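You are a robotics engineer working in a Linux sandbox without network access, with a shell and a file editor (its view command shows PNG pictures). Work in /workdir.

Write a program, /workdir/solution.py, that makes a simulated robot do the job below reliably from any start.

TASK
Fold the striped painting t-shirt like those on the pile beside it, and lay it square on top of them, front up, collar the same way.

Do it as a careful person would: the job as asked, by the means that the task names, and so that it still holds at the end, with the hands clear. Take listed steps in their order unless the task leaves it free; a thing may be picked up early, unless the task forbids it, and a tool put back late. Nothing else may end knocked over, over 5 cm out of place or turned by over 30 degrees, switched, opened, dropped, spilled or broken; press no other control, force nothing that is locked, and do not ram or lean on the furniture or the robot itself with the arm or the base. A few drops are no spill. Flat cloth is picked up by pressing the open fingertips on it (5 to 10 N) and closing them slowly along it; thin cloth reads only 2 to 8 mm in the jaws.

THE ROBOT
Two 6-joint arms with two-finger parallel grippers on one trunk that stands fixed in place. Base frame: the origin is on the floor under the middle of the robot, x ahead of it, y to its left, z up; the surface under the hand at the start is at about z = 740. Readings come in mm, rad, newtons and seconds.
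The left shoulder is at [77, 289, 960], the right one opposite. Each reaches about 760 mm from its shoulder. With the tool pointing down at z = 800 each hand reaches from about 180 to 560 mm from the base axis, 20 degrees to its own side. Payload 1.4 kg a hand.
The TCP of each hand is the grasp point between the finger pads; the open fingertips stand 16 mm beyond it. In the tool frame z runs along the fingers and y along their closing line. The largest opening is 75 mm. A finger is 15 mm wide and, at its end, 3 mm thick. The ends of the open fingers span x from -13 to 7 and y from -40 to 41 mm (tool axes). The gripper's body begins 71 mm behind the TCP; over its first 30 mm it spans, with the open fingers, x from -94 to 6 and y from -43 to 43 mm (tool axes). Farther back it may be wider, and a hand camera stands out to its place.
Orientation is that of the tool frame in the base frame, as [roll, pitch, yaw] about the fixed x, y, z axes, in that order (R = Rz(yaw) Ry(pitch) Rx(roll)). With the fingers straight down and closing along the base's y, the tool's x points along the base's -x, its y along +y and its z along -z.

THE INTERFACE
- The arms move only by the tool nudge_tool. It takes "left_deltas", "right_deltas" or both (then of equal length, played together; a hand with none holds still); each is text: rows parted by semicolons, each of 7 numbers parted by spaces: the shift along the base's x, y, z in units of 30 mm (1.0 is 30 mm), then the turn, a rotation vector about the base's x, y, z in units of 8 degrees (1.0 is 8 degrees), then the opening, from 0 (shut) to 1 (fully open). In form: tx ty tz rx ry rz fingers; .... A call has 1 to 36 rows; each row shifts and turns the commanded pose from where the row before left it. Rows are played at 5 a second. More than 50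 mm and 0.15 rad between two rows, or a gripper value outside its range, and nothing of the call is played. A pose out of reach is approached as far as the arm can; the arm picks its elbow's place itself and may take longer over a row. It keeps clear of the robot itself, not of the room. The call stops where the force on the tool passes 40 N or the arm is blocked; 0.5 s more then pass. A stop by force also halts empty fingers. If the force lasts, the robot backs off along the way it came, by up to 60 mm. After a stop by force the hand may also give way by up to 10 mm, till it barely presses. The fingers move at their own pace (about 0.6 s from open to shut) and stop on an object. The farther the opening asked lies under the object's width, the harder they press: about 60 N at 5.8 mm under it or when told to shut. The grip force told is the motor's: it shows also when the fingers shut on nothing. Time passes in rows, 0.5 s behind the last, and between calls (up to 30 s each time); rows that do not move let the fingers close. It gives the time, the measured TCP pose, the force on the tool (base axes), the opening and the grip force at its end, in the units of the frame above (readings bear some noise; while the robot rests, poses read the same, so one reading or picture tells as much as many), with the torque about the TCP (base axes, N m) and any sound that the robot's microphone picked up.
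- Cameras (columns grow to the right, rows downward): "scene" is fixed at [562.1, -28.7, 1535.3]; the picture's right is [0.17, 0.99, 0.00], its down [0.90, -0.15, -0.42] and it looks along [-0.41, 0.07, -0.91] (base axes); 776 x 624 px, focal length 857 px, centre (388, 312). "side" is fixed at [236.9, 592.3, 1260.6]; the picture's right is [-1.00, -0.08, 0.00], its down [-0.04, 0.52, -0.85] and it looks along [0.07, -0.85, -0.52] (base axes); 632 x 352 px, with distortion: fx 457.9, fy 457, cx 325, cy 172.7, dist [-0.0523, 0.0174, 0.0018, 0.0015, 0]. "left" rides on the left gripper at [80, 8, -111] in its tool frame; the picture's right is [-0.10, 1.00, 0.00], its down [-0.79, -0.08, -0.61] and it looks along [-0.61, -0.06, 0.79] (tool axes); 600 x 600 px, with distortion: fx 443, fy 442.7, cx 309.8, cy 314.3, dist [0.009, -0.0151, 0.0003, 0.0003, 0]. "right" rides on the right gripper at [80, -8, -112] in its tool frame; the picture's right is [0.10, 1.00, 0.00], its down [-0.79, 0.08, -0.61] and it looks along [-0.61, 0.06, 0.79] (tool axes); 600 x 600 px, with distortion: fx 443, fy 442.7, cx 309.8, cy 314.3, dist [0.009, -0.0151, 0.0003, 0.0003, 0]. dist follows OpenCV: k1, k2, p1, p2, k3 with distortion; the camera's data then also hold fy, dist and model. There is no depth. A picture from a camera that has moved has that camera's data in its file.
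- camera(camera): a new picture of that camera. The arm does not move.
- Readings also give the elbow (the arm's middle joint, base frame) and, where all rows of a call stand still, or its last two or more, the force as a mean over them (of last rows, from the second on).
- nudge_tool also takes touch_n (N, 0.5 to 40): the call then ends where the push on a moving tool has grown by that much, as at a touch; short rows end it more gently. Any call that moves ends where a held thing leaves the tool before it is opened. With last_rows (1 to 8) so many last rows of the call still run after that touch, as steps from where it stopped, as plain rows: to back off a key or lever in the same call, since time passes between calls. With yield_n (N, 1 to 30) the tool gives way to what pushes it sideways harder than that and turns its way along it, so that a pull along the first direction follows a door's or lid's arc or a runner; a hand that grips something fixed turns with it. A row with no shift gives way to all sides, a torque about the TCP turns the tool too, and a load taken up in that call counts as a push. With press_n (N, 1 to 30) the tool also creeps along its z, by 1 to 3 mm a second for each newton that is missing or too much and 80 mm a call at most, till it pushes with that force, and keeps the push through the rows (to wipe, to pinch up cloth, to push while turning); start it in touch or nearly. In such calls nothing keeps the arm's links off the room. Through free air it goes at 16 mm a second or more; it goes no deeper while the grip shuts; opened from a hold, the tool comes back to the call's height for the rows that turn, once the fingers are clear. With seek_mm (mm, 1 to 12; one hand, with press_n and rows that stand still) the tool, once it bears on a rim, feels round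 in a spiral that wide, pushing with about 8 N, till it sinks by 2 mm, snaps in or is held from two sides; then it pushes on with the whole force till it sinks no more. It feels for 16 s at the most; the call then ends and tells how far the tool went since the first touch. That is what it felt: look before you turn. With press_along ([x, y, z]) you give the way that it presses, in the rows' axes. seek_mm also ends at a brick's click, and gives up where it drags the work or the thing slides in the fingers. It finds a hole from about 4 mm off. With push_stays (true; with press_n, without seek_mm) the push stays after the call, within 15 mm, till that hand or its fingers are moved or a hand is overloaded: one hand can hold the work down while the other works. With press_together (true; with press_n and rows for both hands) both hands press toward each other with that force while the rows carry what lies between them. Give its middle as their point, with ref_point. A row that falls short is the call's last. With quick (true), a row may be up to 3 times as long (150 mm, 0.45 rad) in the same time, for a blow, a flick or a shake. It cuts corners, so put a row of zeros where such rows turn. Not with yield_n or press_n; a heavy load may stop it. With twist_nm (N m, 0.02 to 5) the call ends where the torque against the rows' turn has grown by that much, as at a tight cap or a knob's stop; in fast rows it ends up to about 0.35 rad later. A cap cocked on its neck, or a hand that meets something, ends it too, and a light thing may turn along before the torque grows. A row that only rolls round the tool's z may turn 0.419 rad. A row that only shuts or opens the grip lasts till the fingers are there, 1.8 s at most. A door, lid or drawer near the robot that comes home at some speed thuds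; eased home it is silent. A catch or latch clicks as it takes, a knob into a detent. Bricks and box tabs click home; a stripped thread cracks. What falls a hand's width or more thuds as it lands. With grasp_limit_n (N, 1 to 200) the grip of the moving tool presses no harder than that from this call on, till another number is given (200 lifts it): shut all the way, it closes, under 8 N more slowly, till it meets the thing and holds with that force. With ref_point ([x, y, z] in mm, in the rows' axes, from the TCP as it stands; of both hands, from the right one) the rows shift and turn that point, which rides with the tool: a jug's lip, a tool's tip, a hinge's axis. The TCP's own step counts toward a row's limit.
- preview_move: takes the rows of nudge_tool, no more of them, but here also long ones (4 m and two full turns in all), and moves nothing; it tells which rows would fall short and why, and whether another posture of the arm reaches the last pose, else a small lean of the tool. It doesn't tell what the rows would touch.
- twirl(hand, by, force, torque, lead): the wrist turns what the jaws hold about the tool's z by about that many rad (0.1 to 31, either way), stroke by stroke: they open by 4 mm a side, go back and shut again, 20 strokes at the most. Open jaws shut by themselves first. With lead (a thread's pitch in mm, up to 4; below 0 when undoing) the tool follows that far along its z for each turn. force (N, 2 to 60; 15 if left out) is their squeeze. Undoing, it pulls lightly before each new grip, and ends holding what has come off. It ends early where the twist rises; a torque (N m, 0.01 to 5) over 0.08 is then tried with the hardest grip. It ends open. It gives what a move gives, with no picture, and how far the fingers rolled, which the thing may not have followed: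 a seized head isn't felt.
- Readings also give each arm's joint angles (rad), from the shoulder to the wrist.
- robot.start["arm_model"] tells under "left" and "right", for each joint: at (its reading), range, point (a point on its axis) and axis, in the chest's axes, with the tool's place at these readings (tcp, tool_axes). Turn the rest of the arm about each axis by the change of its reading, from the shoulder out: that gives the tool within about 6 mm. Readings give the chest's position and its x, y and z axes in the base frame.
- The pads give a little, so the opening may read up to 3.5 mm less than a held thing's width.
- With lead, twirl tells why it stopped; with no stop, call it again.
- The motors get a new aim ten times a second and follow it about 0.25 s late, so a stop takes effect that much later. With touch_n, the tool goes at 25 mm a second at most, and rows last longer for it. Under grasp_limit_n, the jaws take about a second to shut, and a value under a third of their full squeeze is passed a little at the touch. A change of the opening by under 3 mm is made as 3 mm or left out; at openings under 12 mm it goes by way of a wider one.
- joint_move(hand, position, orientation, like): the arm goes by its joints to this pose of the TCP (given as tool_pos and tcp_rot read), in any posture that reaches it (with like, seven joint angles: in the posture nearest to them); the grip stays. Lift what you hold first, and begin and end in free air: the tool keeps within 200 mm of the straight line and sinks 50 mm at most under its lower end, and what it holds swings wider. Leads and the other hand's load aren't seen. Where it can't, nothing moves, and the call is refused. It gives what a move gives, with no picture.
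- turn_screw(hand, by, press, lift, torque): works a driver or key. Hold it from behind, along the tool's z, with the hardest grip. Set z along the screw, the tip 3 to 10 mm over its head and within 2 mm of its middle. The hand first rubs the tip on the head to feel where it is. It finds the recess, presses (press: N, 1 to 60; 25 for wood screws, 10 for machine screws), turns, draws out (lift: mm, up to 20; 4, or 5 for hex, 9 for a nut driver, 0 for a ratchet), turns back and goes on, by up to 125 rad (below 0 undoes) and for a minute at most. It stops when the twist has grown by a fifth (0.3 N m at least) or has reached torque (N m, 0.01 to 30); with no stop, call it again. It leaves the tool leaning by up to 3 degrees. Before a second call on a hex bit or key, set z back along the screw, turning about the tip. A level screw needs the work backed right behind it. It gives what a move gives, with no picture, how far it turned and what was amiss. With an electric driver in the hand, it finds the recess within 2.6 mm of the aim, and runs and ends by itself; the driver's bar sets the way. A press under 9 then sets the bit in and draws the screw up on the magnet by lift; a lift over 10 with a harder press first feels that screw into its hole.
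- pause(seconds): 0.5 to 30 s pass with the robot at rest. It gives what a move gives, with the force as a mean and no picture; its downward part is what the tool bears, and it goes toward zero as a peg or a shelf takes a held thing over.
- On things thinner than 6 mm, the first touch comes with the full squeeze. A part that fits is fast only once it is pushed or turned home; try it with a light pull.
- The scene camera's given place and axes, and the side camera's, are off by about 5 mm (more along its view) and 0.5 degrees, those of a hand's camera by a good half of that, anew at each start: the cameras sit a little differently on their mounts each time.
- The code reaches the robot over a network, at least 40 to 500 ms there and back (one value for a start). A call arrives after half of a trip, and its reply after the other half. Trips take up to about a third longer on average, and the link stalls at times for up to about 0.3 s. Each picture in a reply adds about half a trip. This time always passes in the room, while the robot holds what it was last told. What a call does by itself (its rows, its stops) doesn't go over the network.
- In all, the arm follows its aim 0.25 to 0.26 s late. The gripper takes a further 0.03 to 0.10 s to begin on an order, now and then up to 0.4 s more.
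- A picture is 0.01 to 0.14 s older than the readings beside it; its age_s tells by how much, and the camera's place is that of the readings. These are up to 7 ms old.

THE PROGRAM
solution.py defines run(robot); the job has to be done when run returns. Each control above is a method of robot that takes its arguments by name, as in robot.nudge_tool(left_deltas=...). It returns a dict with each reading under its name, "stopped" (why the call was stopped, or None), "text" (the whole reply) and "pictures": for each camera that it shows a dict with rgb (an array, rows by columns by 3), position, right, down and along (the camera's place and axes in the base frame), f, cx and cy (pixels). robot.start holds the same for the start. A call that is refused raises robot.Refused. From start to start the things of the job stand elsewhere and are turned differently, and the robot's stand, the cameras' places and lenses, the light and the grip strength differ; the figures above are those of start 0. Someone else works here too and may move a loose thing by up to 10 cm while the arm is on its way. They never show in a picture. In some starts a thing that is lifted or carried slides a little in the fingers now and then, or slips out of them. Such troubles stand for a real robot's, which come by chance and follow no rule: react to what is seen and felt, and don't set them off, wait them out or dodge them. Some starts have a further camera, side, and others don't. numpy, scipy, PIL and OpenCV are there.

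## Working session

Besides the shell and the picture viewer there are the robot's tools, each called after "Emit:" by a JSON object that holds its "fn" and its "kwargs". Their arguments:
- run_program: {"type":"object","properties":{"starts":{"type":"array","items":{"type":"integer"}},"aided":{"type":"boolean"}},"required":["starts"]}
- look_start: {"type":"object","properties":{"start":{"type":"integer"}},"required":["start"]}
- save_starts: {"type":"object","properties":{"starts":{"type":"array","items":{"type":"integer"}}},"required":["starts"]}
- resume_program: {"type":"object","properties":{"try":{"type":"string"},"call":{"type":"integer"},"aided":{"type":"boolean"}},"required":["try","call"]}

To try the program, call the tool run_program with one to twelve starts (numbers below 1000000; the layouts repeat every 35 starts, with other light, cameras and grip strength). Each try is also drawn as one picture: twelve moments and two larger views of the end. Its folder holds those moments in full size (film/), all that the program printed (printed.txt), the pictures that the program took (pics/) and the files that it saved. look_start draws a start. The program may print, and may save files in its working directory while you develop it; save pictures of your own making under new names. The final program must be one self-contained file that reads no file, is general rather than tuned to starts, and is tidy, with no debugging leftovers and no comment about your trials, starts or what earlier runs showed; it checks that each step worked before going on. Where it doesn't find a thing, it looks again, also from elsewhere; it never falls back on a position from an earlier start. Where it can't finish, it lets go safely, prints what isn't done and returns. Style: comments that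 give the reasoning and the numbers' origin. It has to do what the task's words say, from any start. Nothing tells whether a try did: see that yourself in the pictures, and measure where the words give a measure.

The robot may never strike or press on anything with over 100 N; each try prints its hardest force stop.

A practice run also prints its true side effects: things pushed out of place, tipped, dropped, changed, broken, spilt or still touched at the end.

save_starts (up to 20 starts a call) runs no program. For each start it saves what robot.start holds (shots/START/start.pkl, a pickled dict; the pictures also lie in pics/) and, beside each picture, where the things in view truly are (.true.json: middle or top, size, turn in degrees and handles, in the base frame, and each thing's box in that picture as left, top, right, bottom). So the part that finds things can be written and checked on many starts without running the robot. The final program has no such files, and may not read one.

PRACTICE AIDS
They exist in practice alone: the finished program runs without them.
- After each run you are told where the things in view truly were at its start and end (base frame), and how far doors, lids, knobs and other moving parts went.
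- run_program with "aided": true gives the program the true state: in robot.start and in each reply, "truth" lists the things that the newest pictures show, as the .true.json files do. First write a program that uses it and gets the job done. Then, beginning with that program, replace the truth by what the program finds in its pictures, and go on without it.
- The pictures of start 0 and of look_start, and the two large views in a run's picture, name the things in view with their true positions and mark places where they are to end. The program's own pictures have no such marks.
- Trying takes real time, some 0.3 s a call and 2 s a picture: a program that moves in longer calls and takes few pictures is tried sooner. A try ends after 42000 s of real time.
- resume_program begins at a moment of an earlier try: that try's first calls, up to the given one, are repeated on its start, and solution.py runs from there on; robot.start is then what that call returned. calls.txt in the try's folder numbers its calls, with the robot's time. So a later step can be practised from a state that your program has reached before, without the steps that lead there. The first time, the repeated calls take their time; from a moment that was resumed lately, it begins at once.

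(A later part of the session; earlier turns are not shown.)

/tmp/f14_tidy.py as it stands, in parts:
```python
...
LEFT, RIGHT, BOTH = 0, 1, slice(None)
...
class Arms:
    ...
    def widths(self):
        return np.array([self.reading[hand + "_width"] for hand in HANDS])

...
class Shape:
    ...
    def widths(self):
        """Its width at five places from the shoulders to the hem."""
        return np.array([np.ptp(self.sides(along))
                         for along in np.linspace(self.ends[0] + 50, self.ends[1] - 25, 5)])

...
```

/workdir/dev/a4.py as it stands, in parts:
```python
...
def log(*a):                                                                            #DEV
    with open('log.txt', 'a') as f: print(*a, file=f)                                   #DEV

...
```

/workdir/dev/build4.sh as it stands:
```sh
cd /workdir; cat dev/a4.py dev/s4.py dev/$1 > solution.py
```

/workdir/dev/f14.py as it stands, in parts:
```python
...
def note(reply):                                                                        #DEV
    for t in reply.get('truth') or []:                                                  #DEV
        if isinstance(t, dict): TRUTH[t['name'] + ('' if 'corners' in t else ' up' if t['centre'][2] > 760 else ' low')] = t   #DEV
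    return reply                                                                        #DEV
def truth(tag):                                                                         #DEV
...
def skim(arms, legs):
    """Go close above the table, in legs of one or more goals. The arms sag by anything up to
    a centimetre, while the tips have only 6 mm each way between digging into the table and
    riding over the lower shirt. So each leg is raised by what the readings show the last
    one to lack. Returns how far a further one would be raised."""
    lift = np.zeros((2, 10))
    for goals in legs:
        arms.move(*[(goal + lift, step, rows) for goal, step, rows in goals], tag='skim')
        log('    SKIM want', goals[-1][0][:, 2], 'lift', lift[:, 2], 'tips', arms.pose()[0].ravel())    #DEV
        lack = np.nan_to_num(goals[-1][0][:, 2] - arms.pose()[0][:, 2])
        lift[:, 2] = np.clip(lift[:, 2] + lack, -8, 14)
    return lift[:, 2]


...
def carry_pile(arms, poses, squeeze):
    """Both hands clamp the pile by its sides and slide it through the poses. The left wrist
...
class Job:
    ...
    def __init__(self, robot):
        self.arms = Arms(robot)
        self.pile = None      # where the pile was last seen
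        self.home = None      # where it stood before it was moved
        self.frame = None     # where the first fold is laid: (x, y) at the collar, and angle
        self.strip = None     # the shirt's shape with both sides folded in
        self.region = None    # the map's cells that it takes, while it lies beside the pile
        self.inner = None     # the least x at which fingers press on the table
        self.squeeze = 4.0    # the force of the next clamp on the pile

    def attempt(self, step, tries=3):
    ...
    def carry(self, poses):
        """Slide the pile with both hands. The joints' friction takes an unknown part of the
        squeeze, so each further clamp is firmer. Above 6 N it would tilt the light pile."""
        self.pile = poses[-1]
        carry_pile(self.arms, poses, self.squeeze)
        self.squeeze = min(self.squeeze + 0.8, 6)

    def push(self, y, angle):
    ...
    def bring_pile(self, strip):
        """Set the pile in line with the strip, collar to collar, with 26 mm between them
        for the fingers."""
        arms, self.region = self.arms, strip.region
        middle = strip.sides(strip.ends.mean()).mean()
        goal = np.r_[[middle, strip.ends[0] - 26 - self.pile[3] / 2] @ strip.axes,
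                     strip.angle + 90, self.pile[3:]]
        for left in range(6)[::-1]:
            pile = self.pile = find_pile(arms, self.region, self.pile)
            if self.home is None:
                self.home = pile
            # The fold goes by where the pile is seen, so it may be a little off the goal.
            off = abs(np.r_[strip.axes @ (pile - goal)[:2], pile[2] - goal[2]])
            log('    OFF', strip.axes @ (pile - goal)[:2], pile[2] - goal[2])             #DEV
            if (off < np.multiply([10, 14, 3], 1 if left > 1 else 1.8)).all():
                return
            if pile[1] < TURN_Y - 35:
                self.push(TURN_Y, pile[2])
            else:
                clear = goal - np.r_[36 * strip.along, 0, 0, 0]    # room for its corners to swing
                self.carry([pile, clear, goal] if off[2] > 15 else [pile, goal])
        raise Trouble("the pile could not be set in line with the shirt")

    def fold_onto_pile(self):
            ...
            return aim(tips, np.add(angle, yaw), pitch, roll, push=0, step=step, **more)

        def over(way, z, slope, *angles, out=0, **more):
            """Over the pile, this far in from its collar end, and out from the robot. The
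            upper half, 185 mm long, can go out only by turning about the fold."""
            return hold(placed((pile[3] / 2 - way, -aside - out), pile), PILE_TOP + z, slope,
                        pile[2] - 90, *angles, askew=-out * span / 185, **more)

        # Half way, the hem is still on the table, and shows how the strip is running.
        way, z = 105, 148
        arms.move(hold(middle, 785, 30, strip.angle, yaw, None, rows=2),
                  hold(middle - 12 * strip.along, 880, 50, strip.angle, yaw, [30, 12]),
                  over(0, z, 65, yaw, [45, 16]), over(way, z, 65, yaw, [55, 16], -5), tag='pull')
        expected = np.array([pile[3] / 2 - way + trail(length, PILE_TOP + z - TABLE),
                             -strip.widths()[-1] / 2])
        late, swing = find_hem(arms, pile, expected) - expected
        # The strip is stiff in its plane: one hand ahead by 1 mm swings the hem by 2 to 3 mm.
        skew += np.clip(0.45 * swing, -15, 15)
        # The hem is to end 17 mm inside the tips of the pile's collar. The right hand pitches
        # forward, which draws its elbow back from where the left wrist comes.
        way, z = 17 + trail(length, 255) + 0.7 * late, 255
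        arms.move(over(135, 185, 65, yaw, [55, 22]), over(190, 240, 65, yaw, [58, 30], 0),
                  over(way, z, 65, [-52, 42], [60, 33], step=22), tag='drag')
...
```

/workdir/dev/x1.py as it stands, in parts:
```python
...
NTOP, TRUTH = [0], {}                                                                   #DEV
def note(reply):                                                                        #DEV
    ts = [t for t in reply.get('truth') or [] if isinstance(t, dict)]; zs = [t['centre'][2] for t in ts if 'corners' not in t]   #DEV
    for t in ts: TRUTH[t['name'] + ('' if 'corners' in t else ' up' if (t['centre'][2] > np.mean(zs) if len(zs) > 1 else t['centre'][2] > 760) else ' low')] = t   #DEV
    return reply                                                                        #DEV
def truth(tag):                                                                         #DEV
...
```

```bash
cd /workdir && cat > dev/h17.py <<'E'
import glob,re,numpy as np,sys
num=lambda s:[float(x) for x in re.findall(r'-?\d+\.?\d*',s)]
np.set_printoptions(suppress=True,precision=0,linewidth=250)
for d in sorted(sum([glob.glob(p) for p in sys.argv[1:]],[])):
    L=open(d+'/log.txt').read().split('\n'); print(d)
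    ks=[k for k,l in enumerate(L) if l.startswith(('CYCLE','RETURN'))]+[len(L)]
    for a,b in zip(ks,ks[1:]):
        out=[];n=0;pl='';tr=[]
        for l in L[a:b]:
            if l.startswith('    SKIM'):
                n+=1; s=num(l); t=np.array(s[4:10]).reshape(2,3); dist=np.hypot(*(t[0,:2]-t[1,:2]))
                if n>=3: out.append('%3.0f L%2.0f(%+2.0f) R%2.0f'%(dist,t[0,2]-740,s[2],t[1,2]-740))
            if l.startswith('    PILE'):
                s=num(l); pl='off %s'%(np.array(s[:3])-s[5:8]); tr=[]
            if l.startswith('    TRUTH pile') and ' hirt' not in l: tr.append(num(l))
            if l.startswith('TROUBLE'): out.append(l[:40])
        rel=''
        if len(tr)==2:
            lo,up=tr; an=np.radians(lo[3]+90); dd=np.array(lo[:2])-up[:2]
            rel='rel %3.0f %3.0f %3.0f tilt %d %d'%(dd@[np.cos(an),np.sin(an)],dd@[-np.sin(an),np.cos(an)],lo[3]-up[3],lo[4],up[4])
        print('  %-12s'%L[a],' | '.join(out),pl,rel)
E
python3 dev/h17.py 'runs/029_*'
```

```text
runs/029_start184
  CYCLE 3.2 2  174 L 9(-1) R15 | 174 L 9(-1) R17 | 177 L 8(-1) R 5 | 178 L10(-0) R13 off [0. 4. 4.] rel   8 -10  -3 tilt 0 0
  RETURN       179 L 9(-3) R12 | 176 L 8(-3) R 4 | 145 L15(-2) R12 | 145 L16(-8) R16 off [5. 9. 0.] rel  17  -3  12 tilt 0 0
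  CYCLE 4.0 2  177 L 9(+0) R14 | 176 L 9(+1) R13 | 177 L 9(+1) R 5 | 178 L10(+1) R12 off [-7. -4. -3.] rel  15 -15   6 tilt 0 0
  RETURN       178 L10(-3) R10 | 175 L 7(-4) R 3 | 153 L12(-2) R13 | 144 L18(-5) R17 off [-2.  7.  2.] rel  31  -5  10 tilt 0 0
  CYCLE 2.4 2  174 L 9(-0) R12 | 174 L 8(-0) R17 | 177 L 9(+0) R 9 | 178 L10(+0) R 9 off [-8. -3. -3.] rel  27 -15   5 tilt 0 0
  RETURN       177 L10(-1) R 9 | 175 L 7(-2) R 4 | 174 L 5(+1) R14 | 173 L 6(+1) R15 off [-1.  5. -0.] rel  30  -5   5 tilt 0 0
  CYCLE 4.8 2  172 L12(-2) R15 | 174 L 6(-4) R13 | 175 L 8(-1) R 4 | 140 L11(-0) R 9 off [-7.  0.  2.] rel  33 -19  -3 tilt 0 0
  RETURN       178 L10(-3) R12 | 174 L 7(-4) R 4 | 162 L 7(-2) R11 | 144 L21(+0) R17 off [ 2. 11.  0.] rel  39  -5   9 tilt 0 0
  CYCLE 4.0 14 174 L 9(-2) R14 | 173 L 6(-1) R15 | 175 L 9(+2) R 5 | 152 L12(+2) R12 off [-7.  4.  1.] rel  41 -18   0 tilt 0 0
  RETURN       178 L10(-1) R12 | 177 L 7(-2) R 4 | 140 L17(-0) R 9 | 141 L16(-8) R16 off [ 8. 15.  1.] rel  41  -8  13 tilt 0 0
runs/029_start229
  CYCLE 3.2 2  181 L 6(-1) R14 | 183 L 6(-0) R16 | 189 L 8(-0) R12 | 186 L10(-0) R10 off [ -3. -24.   0.] rel  11  -8  -1 tilt 0 0
  RETURN       184 L10(+0) R10 | 141 L14(+0) R 4 | 141 L12(-4) R15 | 143 L 8(-7) R13 off [44.  0.  1.] rel  17   2  24 tilt 0 0
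  CYCLE 4.0 2  184 L18(-8) R15 | 182 L19(-8) R12 | 188 L21(-8) R14 | 188 L22(-8) R 7 off [  1. -36.   1.] rel   5 -12   1 tilt 0 0
  RETURN       185 L 9(-2) R10 | 155 L11(-2) R 3 | 147 L15(-4) R16 | 149 L10(-8) R14 off [22.  0. -3.] rel  16  12  20 tilt 0 0
  CYCLE 2.4 2  189 L16(-5) R14 | 184 L18(-8) R 8 | 180 L 7(-8) R20 | 181 L 9(-6) R20 off [ -7. -40.  -2.] rel  -7  -9 -18 tilt 0 0
  RETURN       TROUBLE a move was stopped: stopped in r off [ 52. -21.  70.] rel  -7  -9 -18 tilt 0 0
  CYCLE 4.8 2  184 L10(-1) R 4 | 147 L10(-2) R 8 off [ 3. 21.  2.] rel  -3 -24  -7 tilt 0 0
  RETURN       185 L10(-1) R12 | 148 L14(-2) R 3 | 144 L13(-7) R15 | 146 L13(-8) R14 off [27. 36. 16.] rel  -2  10  20 tilt 68 36
  CYCLE 4.0 14 154 L16(+0) R14 | 140 L20(-7) R12 | 143 L13(-8) R11 | 144 L 9(-8) R 6 off [-18. -26.  -1.] rel -15  23  -1 tilt 72 38
  RETURN       185 L23(-8) R 5 | 183 L21(-8) R 7 | 181 L19(-8) R14 | 179 L18(-8) R13 off [18. -3.  0.] rel  -3  -7  -2 tilt 0 0
runs/029_start238
  CYCLE 3.2 2  170 L10(-0) R14 | 171 L10(-1) R16 | 173 L 7(-2) R 8 | 177 L 8(-1) R 9 off [-7.  4.  4.] rel  11  -9  -2 tilt 0 0
  RETURN       177 L 8(-2) R 6 | 171 L 6(-2) R10 | 169 L 6(+0) R18 | 170 L 8(+0) R10 off [-8.  8.  4.] rel  12  -1  -1 tilt 0 0
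  CYCLE 4.0 2  170 L 9(-0) R12 | 171 L11(-0) R12 | 175 L 8(-2) R14 | 176 L 8(-1) R 7 off [-10.   1.   4.] rel  11 -11  -2 tilt 0 0
  RETURN       177 L 9(-2) R 7 | 172 L 6(-2) R10 | 171 L 6(+0) R16 | 149 L20(+2) R12 off [-10.  13.   2.] rel  15  -7   4 tilt 0 0
  CYCLE 2.4 2  171 L10(-3) R13 | 173 L 6(-4) R15 | 178 L 7(-1) R12 | 176 L 8(+0) R 6 off [-10.   9.  -2.] rel  14 -13   4 tilt 0 0
  RETURN       176 L11(-2) R13 | 170 L 5(-4) R 3 | 167 L 6(+0) R13 | 148 L25(+2) R16 off [-5. 11.  3.] rel  19  -5   7 tilt 0 0
  CYCLE 4.8 2  169 L 9(-2) R12 | 167 L 9(-2) R17 | 172 L 9(-2) R 2 | 168 L 8(-2) R12 off [-15.  11.   2.] rel  18 -21   2 tilt 0 0
  RETURN       177 L10(-2) R12 | 171 L 5(-3) R 3 | 168 L 5(+0) R11 | 148 L22(+0) R16 off [-6. 14.  1.] rel  20  -8   4 tilt 0 0
  CYCLE 4.0 14 169 L 8(-1) R14 | 171 L10(+0) R13 | 175 L10(-1) R12 | 175 L 8(-2) R 7 off [-12.  -1.  -1.] rel  19 -15   3 tilt 0 0
  RETURN       175 L 8(-1) R10 | 170 L 6(-1) R 3 | 168 L 7(+2) R14 | 169 L14(+5) R14 off [-0. 11.  2.] rel  21  -4   3 tilt 0 0
runs/029_start241
  CYCLE 3.2 2  179 L 8(-1) R13 | 178 L 6(-1) R14 | 177 L 6(-1) R12 | 179 L 7(-1) R 7 off [-3. -7.  2.] rel  15  -7  -1 tilt 0 0
  RETURN       178 L10(-3) R14 | 144 L11(-4) R 4 | 144 L14(-6) R14 | 144 L11(-8) R14 off [47.  8. -4.] rel  19   1  33 tilt 0 0
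  CYCLE 4.0 2  195 L17(-8) R14 | 197 L19(-8) R11 | 194 L20(-8) R11 | 189 L22(-8) R13 off [ 4.  4. -5.] rel  24  -7  31 tilt 0 0
  RETURN       181 L12(-4) R14 | 176 L 6(-6) R 5 | 176 L 5(-3) R 6 | 153 L15(+1) R15 off [28.  2. 19.] rel  20 -10  34 tilt 0 0
  CYCLE 2.4 2  188 L 7(+3) R14 | 178 L 9(+3) R10 | 180 L 7(+3) R15 off [-13. -16.  -6.] rel  18 -15   7 tilt 0 0
  RETURN       178 L 8(-1) R 6 | 176 L 6(-1) R 7 | 176 L 5(+1) R14 | 177 L 4(+1) R15 off [9. 3. 1.] rel  21  -3   6 tilt 0 0
  CYCLE 4.8 2  179 L 6(-0) R13 | 177 L 6(-0) R13 | 176 L 8(-0) R15 | 178 L 6(-0) R 4 off [-10.  -7.  -2.] rel  19 -14   5 tilt 0 0
  RETURN       178 L11(-2) R 9 | 143 L12(-4) R 8 | 144 L12(-7) R15 | 144 L10(-8) R15 off [39.  8. -4.] rel  26  -2  33 tilt 0 0
  CYCLE 4.0 14 190 L17(-8) R14 | 191 L18(-8) R14 | 182 L18(-8) R18 | 177 L17(-8) R18 off [  4. -21.   4.] rel   0 -14   6 tilt 0 0
  RETURN       180 L 9(+0) R11 | 177 L 6(+0) R 4 | 177 L 5(+3) R15 | 150 L24(+6) R17 off [ 9.  8. -4.] rel   8  -3  18 tilt 0 0
runs/029_start287
  CYCLE 3.2 2  181 L 7(-0) R13 | 178 L 6(+1) R14 | 179 L 8(+1) R12 | 182 L 7(+1) R 6 off [-5. -3.  2.] rel  14  -7  -1 tilt 0 0
  RETURN       182 L10(-2) R 9 | 177 L 6(-3) R 5 | 178 L 5(+1) R18 | 171 L 7(+1) R13 off [11. 13.  2.] rel  17  -2   9 tilt 0 0
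  CYCLE 4.0 2  181 L 8(-1) R14 | 179 L 7(+1) R11 | 177 L 8(+1) R15 | 182 L 6(+1) R10 off [-12.  -8.  -4.] rel  18 -15   6 tilt 0 0
  RETURN       182 L10(-2) R 5 | 176 L 5(-2) R 8 | 177 L 5(+1) R14 | 179 L 4(+1) R13 off [6. 7. 2.] rel  19  -1   5 tilt 0 0
  CYCLE 2.4 2  182 L 8(-1) R12 | 179 L 7(+0) R14 | 180 L 7(+0) R13 | 182 L 6(+0) R 5 off [-9. -5. -2.] rel  18 -14   4 tilt 0 0
  RETURN       182 L 9(-2) R12 | 176 L 6(-2) R 5 | 177 L 5(+1) R15 | 179 L 4(+1) R13 off [9. 7. 1.] rel  21  -5   4 tilt 0 0
  CYCLE 4.8 2  180 L 7(-0) R12 | 177 L 7(-0) R15 | 178 L 9(-0) R12 | 182 L 7(-0) R10 off [-14.  -1.  -1.] rel  25 -21   5 tilt 0 0
  RETURN       181 L10(-0) R13 | 175 L 5(-1) R 1 | 170 L 8(+2) R15 | 148 L21(+2) R16 off [8. 8. 0.] rel  31  -7   3 tilt 0 0
  CYCLE 4.0 14 180 L 7(-1) R13 | 178 L 9(+1) R14 | 179 L12(+1) R11 | 182 L 6(-2) R 4 off [-12. -15.  -3.] rel  31 -12   4 tilt 0 0
  RETURN       181 L 8(-1) R11 | 176 L 6(+0) R 6 | 178 L 7(+3) R17 | 154 L21(+5) R11 off [ 4. 10.  1.] rel  39  -8   2 tilt 0 0
runs/029_start302
  CYCLE 3.2 2  162 L11(-0) R12 | 169 L15(-2) R15 | 171 L17(-8) R13 | 177 L18(-8) R 6 off [-3.  2.  1.] rel  13  -8  -1 tilt 0 0
  RETURN       178 L 8(-3) R11 | 164 L 7(-2) R 4 | 162 L 9(-1) R14 | 167 L 7(-1) R13 off [ 1. 10. 10.] rel  15   1  -1 tilt 0 0
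  CYCLE 4.0 2  160 L14(-1) R13 | 160 L16(-6) R14 | 165 L18(-8) R12 | 177 L18(-8) R12 off [-5. -2. -2.] rel  15  -7   0 tilt 0 0
  RETURN       176 L 8(-2) R10 | 163 L 7(-2) R 3 | 161 L10(-1) R15 | 165 L 7(-2) R14 off [4. 8. 9.] rel  18   2   0 tilt 0 0
  CYCLE 2.4 2  162 L12(-1) R13 | 170 L 6(-4) R12 | 173 L 7(-1) R12 | 176 L 7(-0) R 5 off [-9.  0.  2.] rel  16  -9  -1 tilt 0 0
  RETURN       176 L 9(-1) R14 | 164 L 8(-1) R 2 | 161 L10(-0) R14 | 165 L 7(-1) R11 off [ 5.  9. 10.] rel  17   1  -1 tilt 0 0
  CYCLE 4.8 2  160 L12(-2) R13 | 162 L11(-5) R13 | 167 L 6(-7) R13 | 142 L 7(-4) R 9 off [-20. -15.  -0.] rel  18 -12  -4 tilt 0 0
  RETURN       173 L 9(-3) R11 | 161 L12(-3) R22 | 171 L12(-6) R25 | 161 L 4(-8) R12 off [30.  2. 29.] rel  26 -18  28 tilt 0 0
  CYCLE 4.0 14 169 L 9(+1) R12 | 160 L21(+1) R14 | 173 L20(-8) R15 off [-1. 13.  0.] rel  16  -8  -2 tilt 0 0
  RETURN       175 L 8(-1) R12 | 163 L 6(-0) R 3 | 161 L10(+2) R15 | 165 L 8(+1) R13 off [ 9.  9. 10.] rel  19   2  -2 tilt 0 0
runs/029_start316
  CYCLE 3.2 2  179 L 7(-0) R13 | 182 L 6(-0) R13 | 183 L 7(-0) R13 | 183 L 8(-0) R10 off [ -3. -15.   1.] rel  13  -8  -1 tilt 0 0
  RETURN       181 L 8(-2) R11 | 144 L14(-2) R 3 | 142 L12(-6) R16 | 145 L10(-8) R15 off [44.  4. -3.] rel  18   0  29 tilt 0 0
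  CYCLE 4.0 2  192 L16(-6) R14 | 184 L18(-8) R18 | 184 L18(-8) R 2 | 189 L20(-8) R12 off [ -2. -22.   1.] rel  -4 -16  10 tilt 0 0
  RETURN       183 L 8(-2) R12 | 179 L 8(-1) R 3 | 141 L20(-0) R13 | 148 L12(-8) R15 off [21. -1. -5.] rel   9  12  20 tilt 0 0
  CYCLE 2.4 2  179 L18(-8) R11 | 177 L18(-8) R12 | 180 L 7(-8) R11 | 185 L 8(-6) R12 off [-17. -40.  -1.] rel -23  -5 -21 tilt 0 0
  RETURN       191 L 9(+0) R19 | 179 L 8(+1) R15 | 178 L 7(+1) R13 | 164 L 7(+2) R 3 off [16. 14.  6.] rel -13 -16 -10 tilt 0 0
  CYCLE 4.8 2  178 L 7(+2) R15 | 181 L 7(+2) R11 | 181 L 8(+2) R13 | 148 L 9(+2) R 6 off [-6.  4.  1.] rel -18 -23  -6 tilt 0 0
  RETURN       184 L10(+1) R12 | 157 L14(-0) R 4 | 141 L14(-5) R11 | 152 L 7(-8) R14 off [-0.  4.  3.] rel -17 -10  -5 tilt 0 0
  CYCLE 4.0 14 181 L 8(+1) R12 | 182 L 6(+2) R14 | 183 L 9(+5) R12 | 186 L 8(+5) R14 off [-5. -8.  1.] rel -19 -22  -5 tilt 0 0
  RETURN       184 L 9(-1) R11 | 180 L 8(-1) R 4 | 146 L18(-0) R14 | 149 L 9(-8) R15 off [41.  1. -2.] rel -17  19  19 tilt 0 0
runs/029_start320
  CYCLE 3.2 2  180 L 8(-0) R12 | 179 L 6(+0) R13 | 180 L 8(+0) R13 | 179 L 9(+0) R 8 off [-9. -5.  1.] rel  13 -10   0 tilt 0 0
  RETURN       180 L 9(-2) R12 | 177 L 8(-2) R 2 | 142 L17(-2) R15 | 146 L11(-8) R13 off [16.  1. -3.] rel  22  16  18 tilt 0 0
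  CYCLE 4.0 2  181 L16(-7) R11 | 184 L18(-8) R17 | 187 L20(-8) R13 | 182 L19(-8) R 8 off [-13. -34.  -2.] rel  17 -11   2 tilt 0 0
  RETURN       179 L 9(-2) R10 | 144 L14(-2) R 4 | 143 L12(-7) R16 | 144 L12(-8) R15 off [27.  4.  1.] rel  23  -0  22 tilt 0 0
  CYCLE 2.4 2  181 L15(-8) R12 | 187 L17(-8) R16 | 188 L18(-8) R14 | 189 L18(-8) R14 off [-13. -27.  -4.] rel   9 -11   3 tilt 0 0
  RETURN       179 L 9(-2) R 4 | 144 L14(-2) R13 | 143 L12(-7) R15 | 144 L11(-8) R13 off [33.  5.  0.] rel  12   2  23 tilt 0 0
  CYCLE 4.8 2  181 L15(-4) R12 | 183 L18(-8) R16 | 186 L19(-8) R13 | 181 L19(-8) R10 off [-18. -40. -13.] rel  -3  -7   4 tilt 0 0
  RETURN       177 L 9(-2) R 4 | 145 L17(-1) R16 | 146 L 9(-8) R12 off [28. 16. -0.] rel   2  23  16 tilt 0 0
  CYCLE 4.0 14 181 L16(-5) R10 | 182 L18(-8) R11 | 182 L20(-8) R11 | 170 L 8(-8) R20 off [ -9. -36.   2.] rel -23 -24  -4 tilt 0 0
  RETURN       178 L12(+0) R18 | 165 L 9(-2) R 4 | 141 L17(-2) R11 | 145 L10(-8) R12 off [34.  4. -2.] rel -19  21  19 tilt 0 0
```

```bash
cd /workdir && for s in 229 316 241; do echo == $s; awk '/^CYCLE/{n++} n==1' runs/029_start$s/log.txt | sed -n 1,52p | grep -vE '^\[|hirt' | sed -n '12,40p' | cut -c1-170; done; grep -h -A3 'OFF' runs/023_start229/log.txt | grep OFF
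```

```text
== 229
    SKIM want [749. 752.] lift [-1.3  2.6] tips [ 385.4 -117.9  746.5  390.2 -298.4  753.5]
.. skim slack/stand/table/gap [17. 59. 46. 85.] spare 0 of 5 end [ 356. -138.  749. -141.    0.   41.  446. -288.  753.  -59.  -12.    0.]
     off [ 1.2  6.  -3.   5.6 -1.4  2.6] F [-3.6, 7.7, 2.3] [-6.3, -2.2, 3.2] w [ 0.  75.1]
    SKIM want [749. 752.] lift [-0.4  1.1] tips [ 357.4 -131.9  745.6  451.7 -289.1  755.8]
.. skim slack/stand/table/gap [16. 30. 45. 26.] spare 0 of 5 end [ 341. -172.  749. -112.    0.   42.  493. -260.  749.  -30.  -12.    0.]
     off [ 5.6 16.4 -0.2 10.5 -3.5  2.2] F [-3.7, 11.8, 3.3] [-10.8, -1.6, 3.1] w [ 0.  75.1]
    SKIM want [749. 752.] lift [-0.4 -2.6] tips [ 346.8 -155.9  748.4  503.1 -263.   751.6]
.. skim slack/stand/table/gap [ 7. 19. 38. 15.] spare 0 of 6 end [ 349. -164.  749.  -96.    0.   44.  519. -201.  750.  -13.   -3.    0.]
     off [ -5.6 -12.6   1.    8.6   1.8   0.5] F [-1.4, -13.3, -2.4] [-7.6, -2.3, 1.2] w [ 0.  75.1]
    SKIM want [749. 752.] lift [-0.4 -2.2] tips [ 343.  -176.1  749.6  527.8 -199.5  750.2]
.. lag slack/stand/table/gap [12. 35. 42. 23.] spare 0 of 3 end [ 354. -151.  749.  -96.    0.   44.  511. -203.  750.  -13.   -3.    0.]
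     off [-10.8 -19.4  -0.   17.3   3.9   0.1] F [-5.9, -2.4, 0.1] [7.6, 0.5, 2.4] w [ 0.  75.1]
.. unclamp slack/stand/table/gap [ 6. 12. 42. 15.] spare 0 of 10 end [ 298. -152.  890. -102.    8.   46.  570. -213.  890.  -18.    9.   14.]
     off [ 0.4  0.6 -7.   0.6  0.3 -9.1] F [1.5, -6.4, -1.6] [-12.6, 0.1, -3.4] w [ 0.  75.1]
.. aside slack/stand/table/gap [  8.  96. 198.  34.] spare 0 of 10 end [ 360.  240. 1000.  -45.    0.    0.  570. -213.  890.  -19.   10.   15.]
     off [ 2.   0.7 -3.3 -0.7  1.5 -5.2] F [-1.0, -0.7, -0.8] [4.1, 0.5, 1.2] w [ 0.  75.1]
.. see pile slack/stand/table/gap [  6. 240. 230. 206.] spare 0 of 15 end [ 360.  240. 1000.  -45.    0.    0.  400. -182. 1045.   93.   -7.  -14.]
     off [ 2.6  1.9 -3.2  0.   1.1 -1.1] F [-2.4, -0.2, -1.9] [6.7, 4.8, 5.0] w [ 0.  75.1]
.. see pile slack/stand/table/gap [  8. 240. 337. 219.] spare 0 of 3 end [ 360.  240. 1000.  -45.    0.    0.  400. -252. 1045.   93.  -17.  -12.]
     off [ 2.6  1.9 -3.2  2.   3.6 -1.8] F [-2.2, 0.8, -1.6] [-0.1, 0.3, 0.1] w [ 0.  75.1]
    PILE [ 429.1 -205.5   77.6  225.8  185.4] meant [ 432.  -182.    77.5  227.8  186.8] agree 0.98 1.00 stripes [-9. 29. 71. 33.]
    TRUTH pile  low [ 435. -192.  750.] [-14.] [0]
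    TRUTH pile t up [ 424. -201.  771.] [-13.] [0]
RETURN
   PREVIEW left hand would fall short: row 17, 18, 19 (row 17: the arm would meet the other arm; short by 22.0 mm and 0.07 rad; another posture of the arm reaches the las
right hand would fall short: row 18, 19 (row 18: the arm would meet the other arm; short by 16.0 mm and 0.035 rad; another posture of
   PREVIEW left hand would fall short: row 16 (row 16: the arm would meet the other arm; short by 31.0 mm and 0.279 rad; another posture of the arm reaches the last pose)
right hand would fall short: row 16 (row 16: the arm would meet the other arm; short by 27.0 mm and 0.052 rad; another posture of the arm re
== 316
    SKIM want [749. 752.] lift [-0.3  1.4] tips [ 329.2 -122.3  746.6  335.5 -300.7  753.2]
.. skim slack/stand/table/gap [28. 27. 46. 88.] spare 0 of 10 end [ 323. -139.  749. -141.    0.   41.  413. -288.  752.  -59.  -12.    0.]
     off [-1.6  6.  -2.6  2.5 -1.6  0.9] F [-4.5, 7.8, 3.5] [-5.6, -0.1, 3.7] w [ 0. 75.]
    SKIM want [749. 752.] lift [-0.3  0.2] tips [ 321.4 -133.2  746.1  415.2 -289.3  753.1]
.. skim slack/stand/table/gap [20. 21. 45. 29.] spare 0 of 9 end [ 329. -173.  749. -112.    0.   42.  480. -259.  751.  -30.  -12.    0.]
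     off [-5.6  1.3 -1.6  4.3 -0.7  1.5] F [-3.6, 3.7, 3.2] [7.2, -1.8, 1.2] w [ 0. 75.]
    SKIM want [749. 752.] lift [-0.3 -0.9] tips [ 323.7 -171.6  747.1  483.9 -260.1  752.6]
.. skim slack/stand/table/gap [ 7. 16. 39. 15.] spare 0 of 6 end [ 349. -164.  749.  -95.   -0.   44.  519. -201.  751.  -13.   -1.    0.]
     off [-6.4 -9.5 -0.2  4.8 -0.1 -0.7] F [-2.3, -9.9, -0.7] [13.3, 1.7, 0.0] w [ 0. 75.]
    SKIM want [749. 752.] lift [-0.3 -1.5] tips [ 342.9 -173.1  748.5  523.4 -201.3  749.9]
.. lag slack/stand/table/gap [10. 35. 41. 22.] spare 0 of 3 end [ 356. -154.  749.  -95.   -0.   44.  514. -201.  751.  -13.   -1.    0.]
     off [-11.9 -15.6  -1.    9.7   0.   -1.2] F [-4.9, -4.7, -1.3] [7.4, -0.2, 0.7] w [ 0. 75.]
.. unclamp slack/stand/table/gap [ 6. 12. 43. 10.] spare 0 of 10 end [ 299. -152.  890. -102.    6.   46.  569. -212.  890.  -16.   13.   11.]
     off [-1.6  3.7 -4.6 -3.5  1.7 -4.8] F [0.5, 9.2, -1.7] [-9.7, -0.1, -3.6] w [ 0. 75.]
.. aside slack/stand/table/gap [  8.  91. 199.  29.] spare 0 of 10 end [ 360.  240. 1000.  -45.    0.    0.  569. -212.  890.  -17.   13.   11.]
     off [ 1.3 -0.7 -0.9 -1.7  0.7 -2.5] F [2.8, -2.1, 2.2] [0.6, 0.7, 0.6] w [ 0. 75.]
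.. see pile slack/stand/table/gap [  7. 237. 232. 198.] spare 0 of 15 end [ 360.  240. 1000.  -45.    0.    0.  400. -182. 1045.   94.  -13.  -16.]
     off [ 1.2 -1.  -1.   2.5  1.2 -1. ] F [-0.6, -0.2, -1.8] [4.3, 2.2, 3.8] w [ 0. 75.]
.. see pile slack/stand/table/gap [  8. 237. 337. 218.] spare 0 of 3 end [ 360.  240. 1000.  -45.    0.    0.  400. -252. 1045.   93.  -17.  -13.]
     off [ 1.2 -0.9 -1.   0.8  1.2  0.7] F [-0.6, -0.2, 0.6] [5.0, 4.4, 2.7] w [ 0. 75.]
    PILE [ 428.8 -197.2   78.6  223.   183.7] meant [ 432.  -182.    77.5  227.7  185.4] agree 0.93 1.00 stripes [-11.  28.  54.  25.]
    TRUTH pile  low [ 438. -182.  750.] [-13.] [0]
    TRUTH pile t up [ 427. -193.  771.] [-12.] [0]
RETURN
.. to clamp slack/stand/table/gap [ 7. 12. 53. 15.] spare 0 of 20 end [ 309. -173.  756.  -97.    5.   42.  553. -222.  756.  -12.    7.    0.]
     off [-0.1 -0.2  2.6  0.2 -1.1  5.4] F [-0.7, 1.9, 1.7] [-2.4, -1.1, 1.5] w [ 0. 75.]
.. skim slack/stand/table/gap [ 8. 12. 50. 16.] spare 0 of 3 end [ 327. -177.  756.  -94.   -0.   43.  534. -219.  756.  -12.    2.    0.]
== 241
    SKIM want [749. 752.] lift [-1.   1.7] tips [ 327.9 -121.3  748.3  334.6 -300.6  752.6]
.. skim slack/stand/table/gap [25. 24. 46. 95.] spare 0 of 10 end [ 321. -140.  748. -140.    0.   41.  413. -288.  753.  -58.  -12.    0.]
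     off [-1.9  1.3 -2.5  2.2 -0.4  1.1] F [-4.8, 9.6, 2.9] [-4.2, -0.7, 2.4] w [ 0.  74.5]
    SKIM want [749. 752.] lift [-0.6  1.2] tips [ 319.4 -138.3  745.8  415.2 -288.3  754.2]
.. skim slack/stand/table/gap [34. 20. 45. 42.] spare 0 of 9 end [ 328. -173.  748. -112.    0.   42.  480. -259.  751.  -30.  -12.    0.]
     off [-2.3 -1.7 -1.9  3.4  2.6  1.5] F [-3.2, 8.6, 1.3] [-7.0, -1.3, 2.8] w [ 0.  74.5]
    SKIM want [749. 752.] lift [-0.6 -1.1] tips [ 326.1 -174.7  746.5  483.3 -256.8  752.4]
.. skim slack/stand/table/gap [ 8. 22. 42. 15.] spare 0 of 6 end [ 349. -164.  748.  -95.   -0.   43.  519. -201.  750.  -13.   -5.    0.]
     off [ -4.7 -10.8  -1.7   2.3   1.2  -3.1] F [-1.2, -11.7, -2.5] [-5.5, -2.9, 0.6] w [ 0.  74.5]
    SKIM want [749. 752.] lift [-0.6 -1.5] tips [ 344.2 -174.4  746.7  521.3 -200.2  747.4]
.. lag slack/stand/table/gap [ 9. 39. 43. 25.] spare 0 of 3 end [ 354. -153.  748.  -95.   -0.   43.  517. -202.  750.  -13.   -5.    0.]
     off [ -6.8 -11.7  -2.2   5.6   2.5  -3.3] F [-2.8, -4.8, 0.0] [14.0, 0.9, 0.0] w [ 0.  74.5]
.. unclamp slack/stand/table/gap [ 7. 12. 43. 14.] spare 0 of 10 end [ 298. -152.  890. -102.    6.   46.  570. -213.  890.  -18.   10.   11.]
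     off [ 1.2 -0.3 -5.7 -2.6  0.9 -6.1] F [0.2, 1.1, -2.0] [-2.1, -0.2, -2.6] w [ 0.  74.5]
.. aside slack/stand/table/gap [  8.  89. 199.  34.] spare 0 of 10 end [ 360.  240. 1000.  -45.    0.    0.  570. -213.  890.  -18.   10.   12.]
     off [ 1.6 -2.7  1.  -2.3  1.2 -4.4] F [-6.9, 0.9, -4.8] [2.1, 0.2, 0.2] w [ 0.  74.5]
.. see pile slack/stand/table/gap [  7. 236. 232. 207.] spare 0 of 15 end [ 360.  240. 1000.  -45.    0.    0.  400. -182. 1045.   93.  -12.  -13.]
     off [ 1.8 -1.5 -0.1  0.6  2.4 -2.9] F [-2.1, -0.7, -1.7] [7.0, 5.6, 5.0] w [ 0.  74.5]
.. see pile slack/stand/table/gap [  8. 236. 337. 225.] spare 0 of 3 end [ 360.  240. 1000.  -45.    0.    0.  400. -252. 1045.   93.  -18.  -11.]
     off [ 1.8 -1.6 -0.1 -0.1  5.1 -2.7] F [-2.5, 1.6, -1.9] [-0.5, 1.0, -1.1] w [ 0.  74.5]
    PILE [ 428.9 -189.3   79.4  223.5  182.8] meant [ 432.  -182.    77.5  227.1  186.3] agree 0.95 1.00 stripes [-10.  30.  54.  26.]
    TRUTH pile  low [ 435. -174.  750.] [-12.] [0]
    TRUTH pile t up [ 425. -187.  771.] [-11.] [0]
RETURN
.. to clamp slack/stand/table/gap [ 5. 12. 54. 14.] spare 0 of 19 end [ 308. -167.  756.  -97.    6.   41.  554. -213.  756.  -11.    3.    0.]
     off [ 0.7 -1.4  1.7 -2.2 -0.1  3.3] F [-0.6, 2.5, 1.8] [-13.6, -2.6, 0.1] w [ 0.  74.5]
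.. skim slack/stand/table/gap [ 8. 14. 51. 16.] spare 0 of 2 end [ 327. -170.  756.  -93.   -0.   43.  535. -209.  756.  -11.   -1.    0.]
    OFF [  19.2 -302.4] -75.52658974768974
    OFF [-41.7 -41.7] -73.91941676595228
    OFF [-2.3 -7.6] 2.27504010152596
```

```bash
cd /workdir && for d in runs/02[38]_*; do echo -n "$d "; grep '  OFF' $d/log.txt | sed -n '3,9p' | sed 's/    OFF//' | awk '{gsub(/[][]/," "); printf "(%d %d %.0f) ", $1,$2,$3}'; echo; done
```

```text
runs/023_start229 (-2 -7 2) 
runs/023_start233 (-1 -4 2) 
runs/023_start237 (-9 -8 3) (-10 6 0) (-10 5 -0) 
runs/023_start238 (-1 -29 -5) (-10 -2 7) (-10 5 1) 
runs/023_start241 (-4 -6 1) 
runs/023_start280 (-6 -6 1) 
runs/023_start284 (-4 -3 1) 
runs/023_start287 (-1 -27 3) (-11 -1 5) (-17 8 2) 
runs/023_start302 (-4 5 2) 
runs/023_start316 (-8 -1 1) 
runs/023_start319 (-2 -2 3) 
runs/023_start323 (0 -15 2) (-10 9 1) (-9 5 0) 
runs/028_start184 (-5 0 -2) 
runs/028_start209 (-2 -14 2) (-2 0 1) 
runs/028_start233 (-8 -14 0) (-8 6 4) (-11 8 2) 
runs/028_start238 (0 -9 2) 
runs/028_start241 (0 -28 3) (-1 4 2) 
runs/028_start281 (-5 -6 2) 
runs/028_start284 (-2 -5 1) 
runs/028_start287 (-4 -3 2) 
runs/028_start302 (-18 -4 3) (-12 -1 -1) (-10 0 -1) 
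runs/028_start305 (1 -5 1) 
runs/028_start316 (-9 -42 -1) (-14 -5 0) (-15 -3 -1) 
runs/028_start320 (-6 0 2) 
```

```bash
cd /workdir && python3 - <<'E'
s=open('dev/f14.py').read()
def rep(a,b):
    global s
    assert s.count(a)==1,(s.count(a),a)
    s=s.replace(a,b)
rep('''    for t in reply.get('truth') or []:                                                  #DEV
        if isinstance(t, dict): TRUTH[t['name'] + ('' if 'corners' in t else ' up' if t['centre'][2] > 760 else ' low')] = t   #DEV
''','''    ts = [t for t in reply.get('truth') or [] if isinstance(t, dict)]; zs = [t['centre'][2] for t in ts if 'corners' not in t]   #DEV
    for t in ts: TRUTH[t['name'] + ('' if 'corners' in t else ' up' if (t['centre'][2] > np.mean(zs) if len(zs) > 1 else t['centre'][2] > 760) else ' low')] = t   #DEV
''')
rep('''    one to lack. Returns how far a further one would be raised."""
    lift = np.zeros((2, 10))
    for goals in legs:
''','''    one to lack. The first leg is in free air; the left tips are raised little beyond what
    that one asks, since they would take the edge of the shirt up with them. Returns how far
    a further leg would be raised."""
    lift, most = np.zeros((2, 10)), None
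    for goals in legs:
''')
rep('''        lift[:, 2] = np.clip(lift[:, 2] + lack, -8, 14)
''','''        most = [lack[LEFT] + 2, 14] if most is None else most
        lift[:, 2] = np.clip(lift[:, 2] + lack, -8, most)
''')
rep('''        self.squeeze = 4.0    # the force of the next clamp on the pile
''','')
rep('''        """Slide the pile with both hands. The joints' friction takes an unknown part of the
        squeeze, so each further clamp is firmer. Above 6 N it would tilt the light pile."""
        self.pile = poses[-1]
        carry_pile(self.arms, poses, self.squeeze)
        self.squeeze = min(self.squeeze + 0.8, 6)
''','''        """Slide the pile with both hands. Only the weight on it keeps the lower shirt from
        arching up between them, to a squeeze of about 2 N a shirt; they use two thirds of it."""
        self.pile, shirts = poses[-1], 3 if self.region is None else 2
        carry_pile(self.arms, poses, 1.35 * shirts)
''')
rep('''[10, 14, 3], 1 if left > 1 else 1.8''','''[13, 14, 3], 1 if left > 1 else 1.6''')
rep('''                clear = goal - np.r_[36 * strip.along, 0, 0, 0]    # room for its corners to swing
                self.carry([pile, clear, goal] if off[2] > 15 else [pile, goal])
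''','''                # It is turned with room for its corners to swing, and slips a little on the
                # last stretch.
                clear, beyond = (goal + np.r_[way * strip.along, 0, 0, 0] for way in (-36, 6))
                self.carry([pile, clear, beyond] if off[2] > 15 else [pile, goal])
''')
rep('''                             -strip.widths()[-1] / 2])''','''                             4 - strip.widths()[-1] / 2])''')
rep('''        # Half way, the hem is still on the table, and shows how the strip is running.
''','''        # Half way, the hem is still on the table, and shows how the strip is running. It is
        # aimed 4 mm to the near side, since it drifts outward as it climbs the pile.
''')
open('dev/f15.py','w').write(s)
E
bash dev/build4.sh f15.py; python3 dev/dry3.py 2,22,9 '!!|FAILED|TROUBLE' 2>/dev/null | tail
```

```text
2 time 220 cpu 7.8
22 time 217 cpu 7.8
9 time 234 cpu 8.2
```

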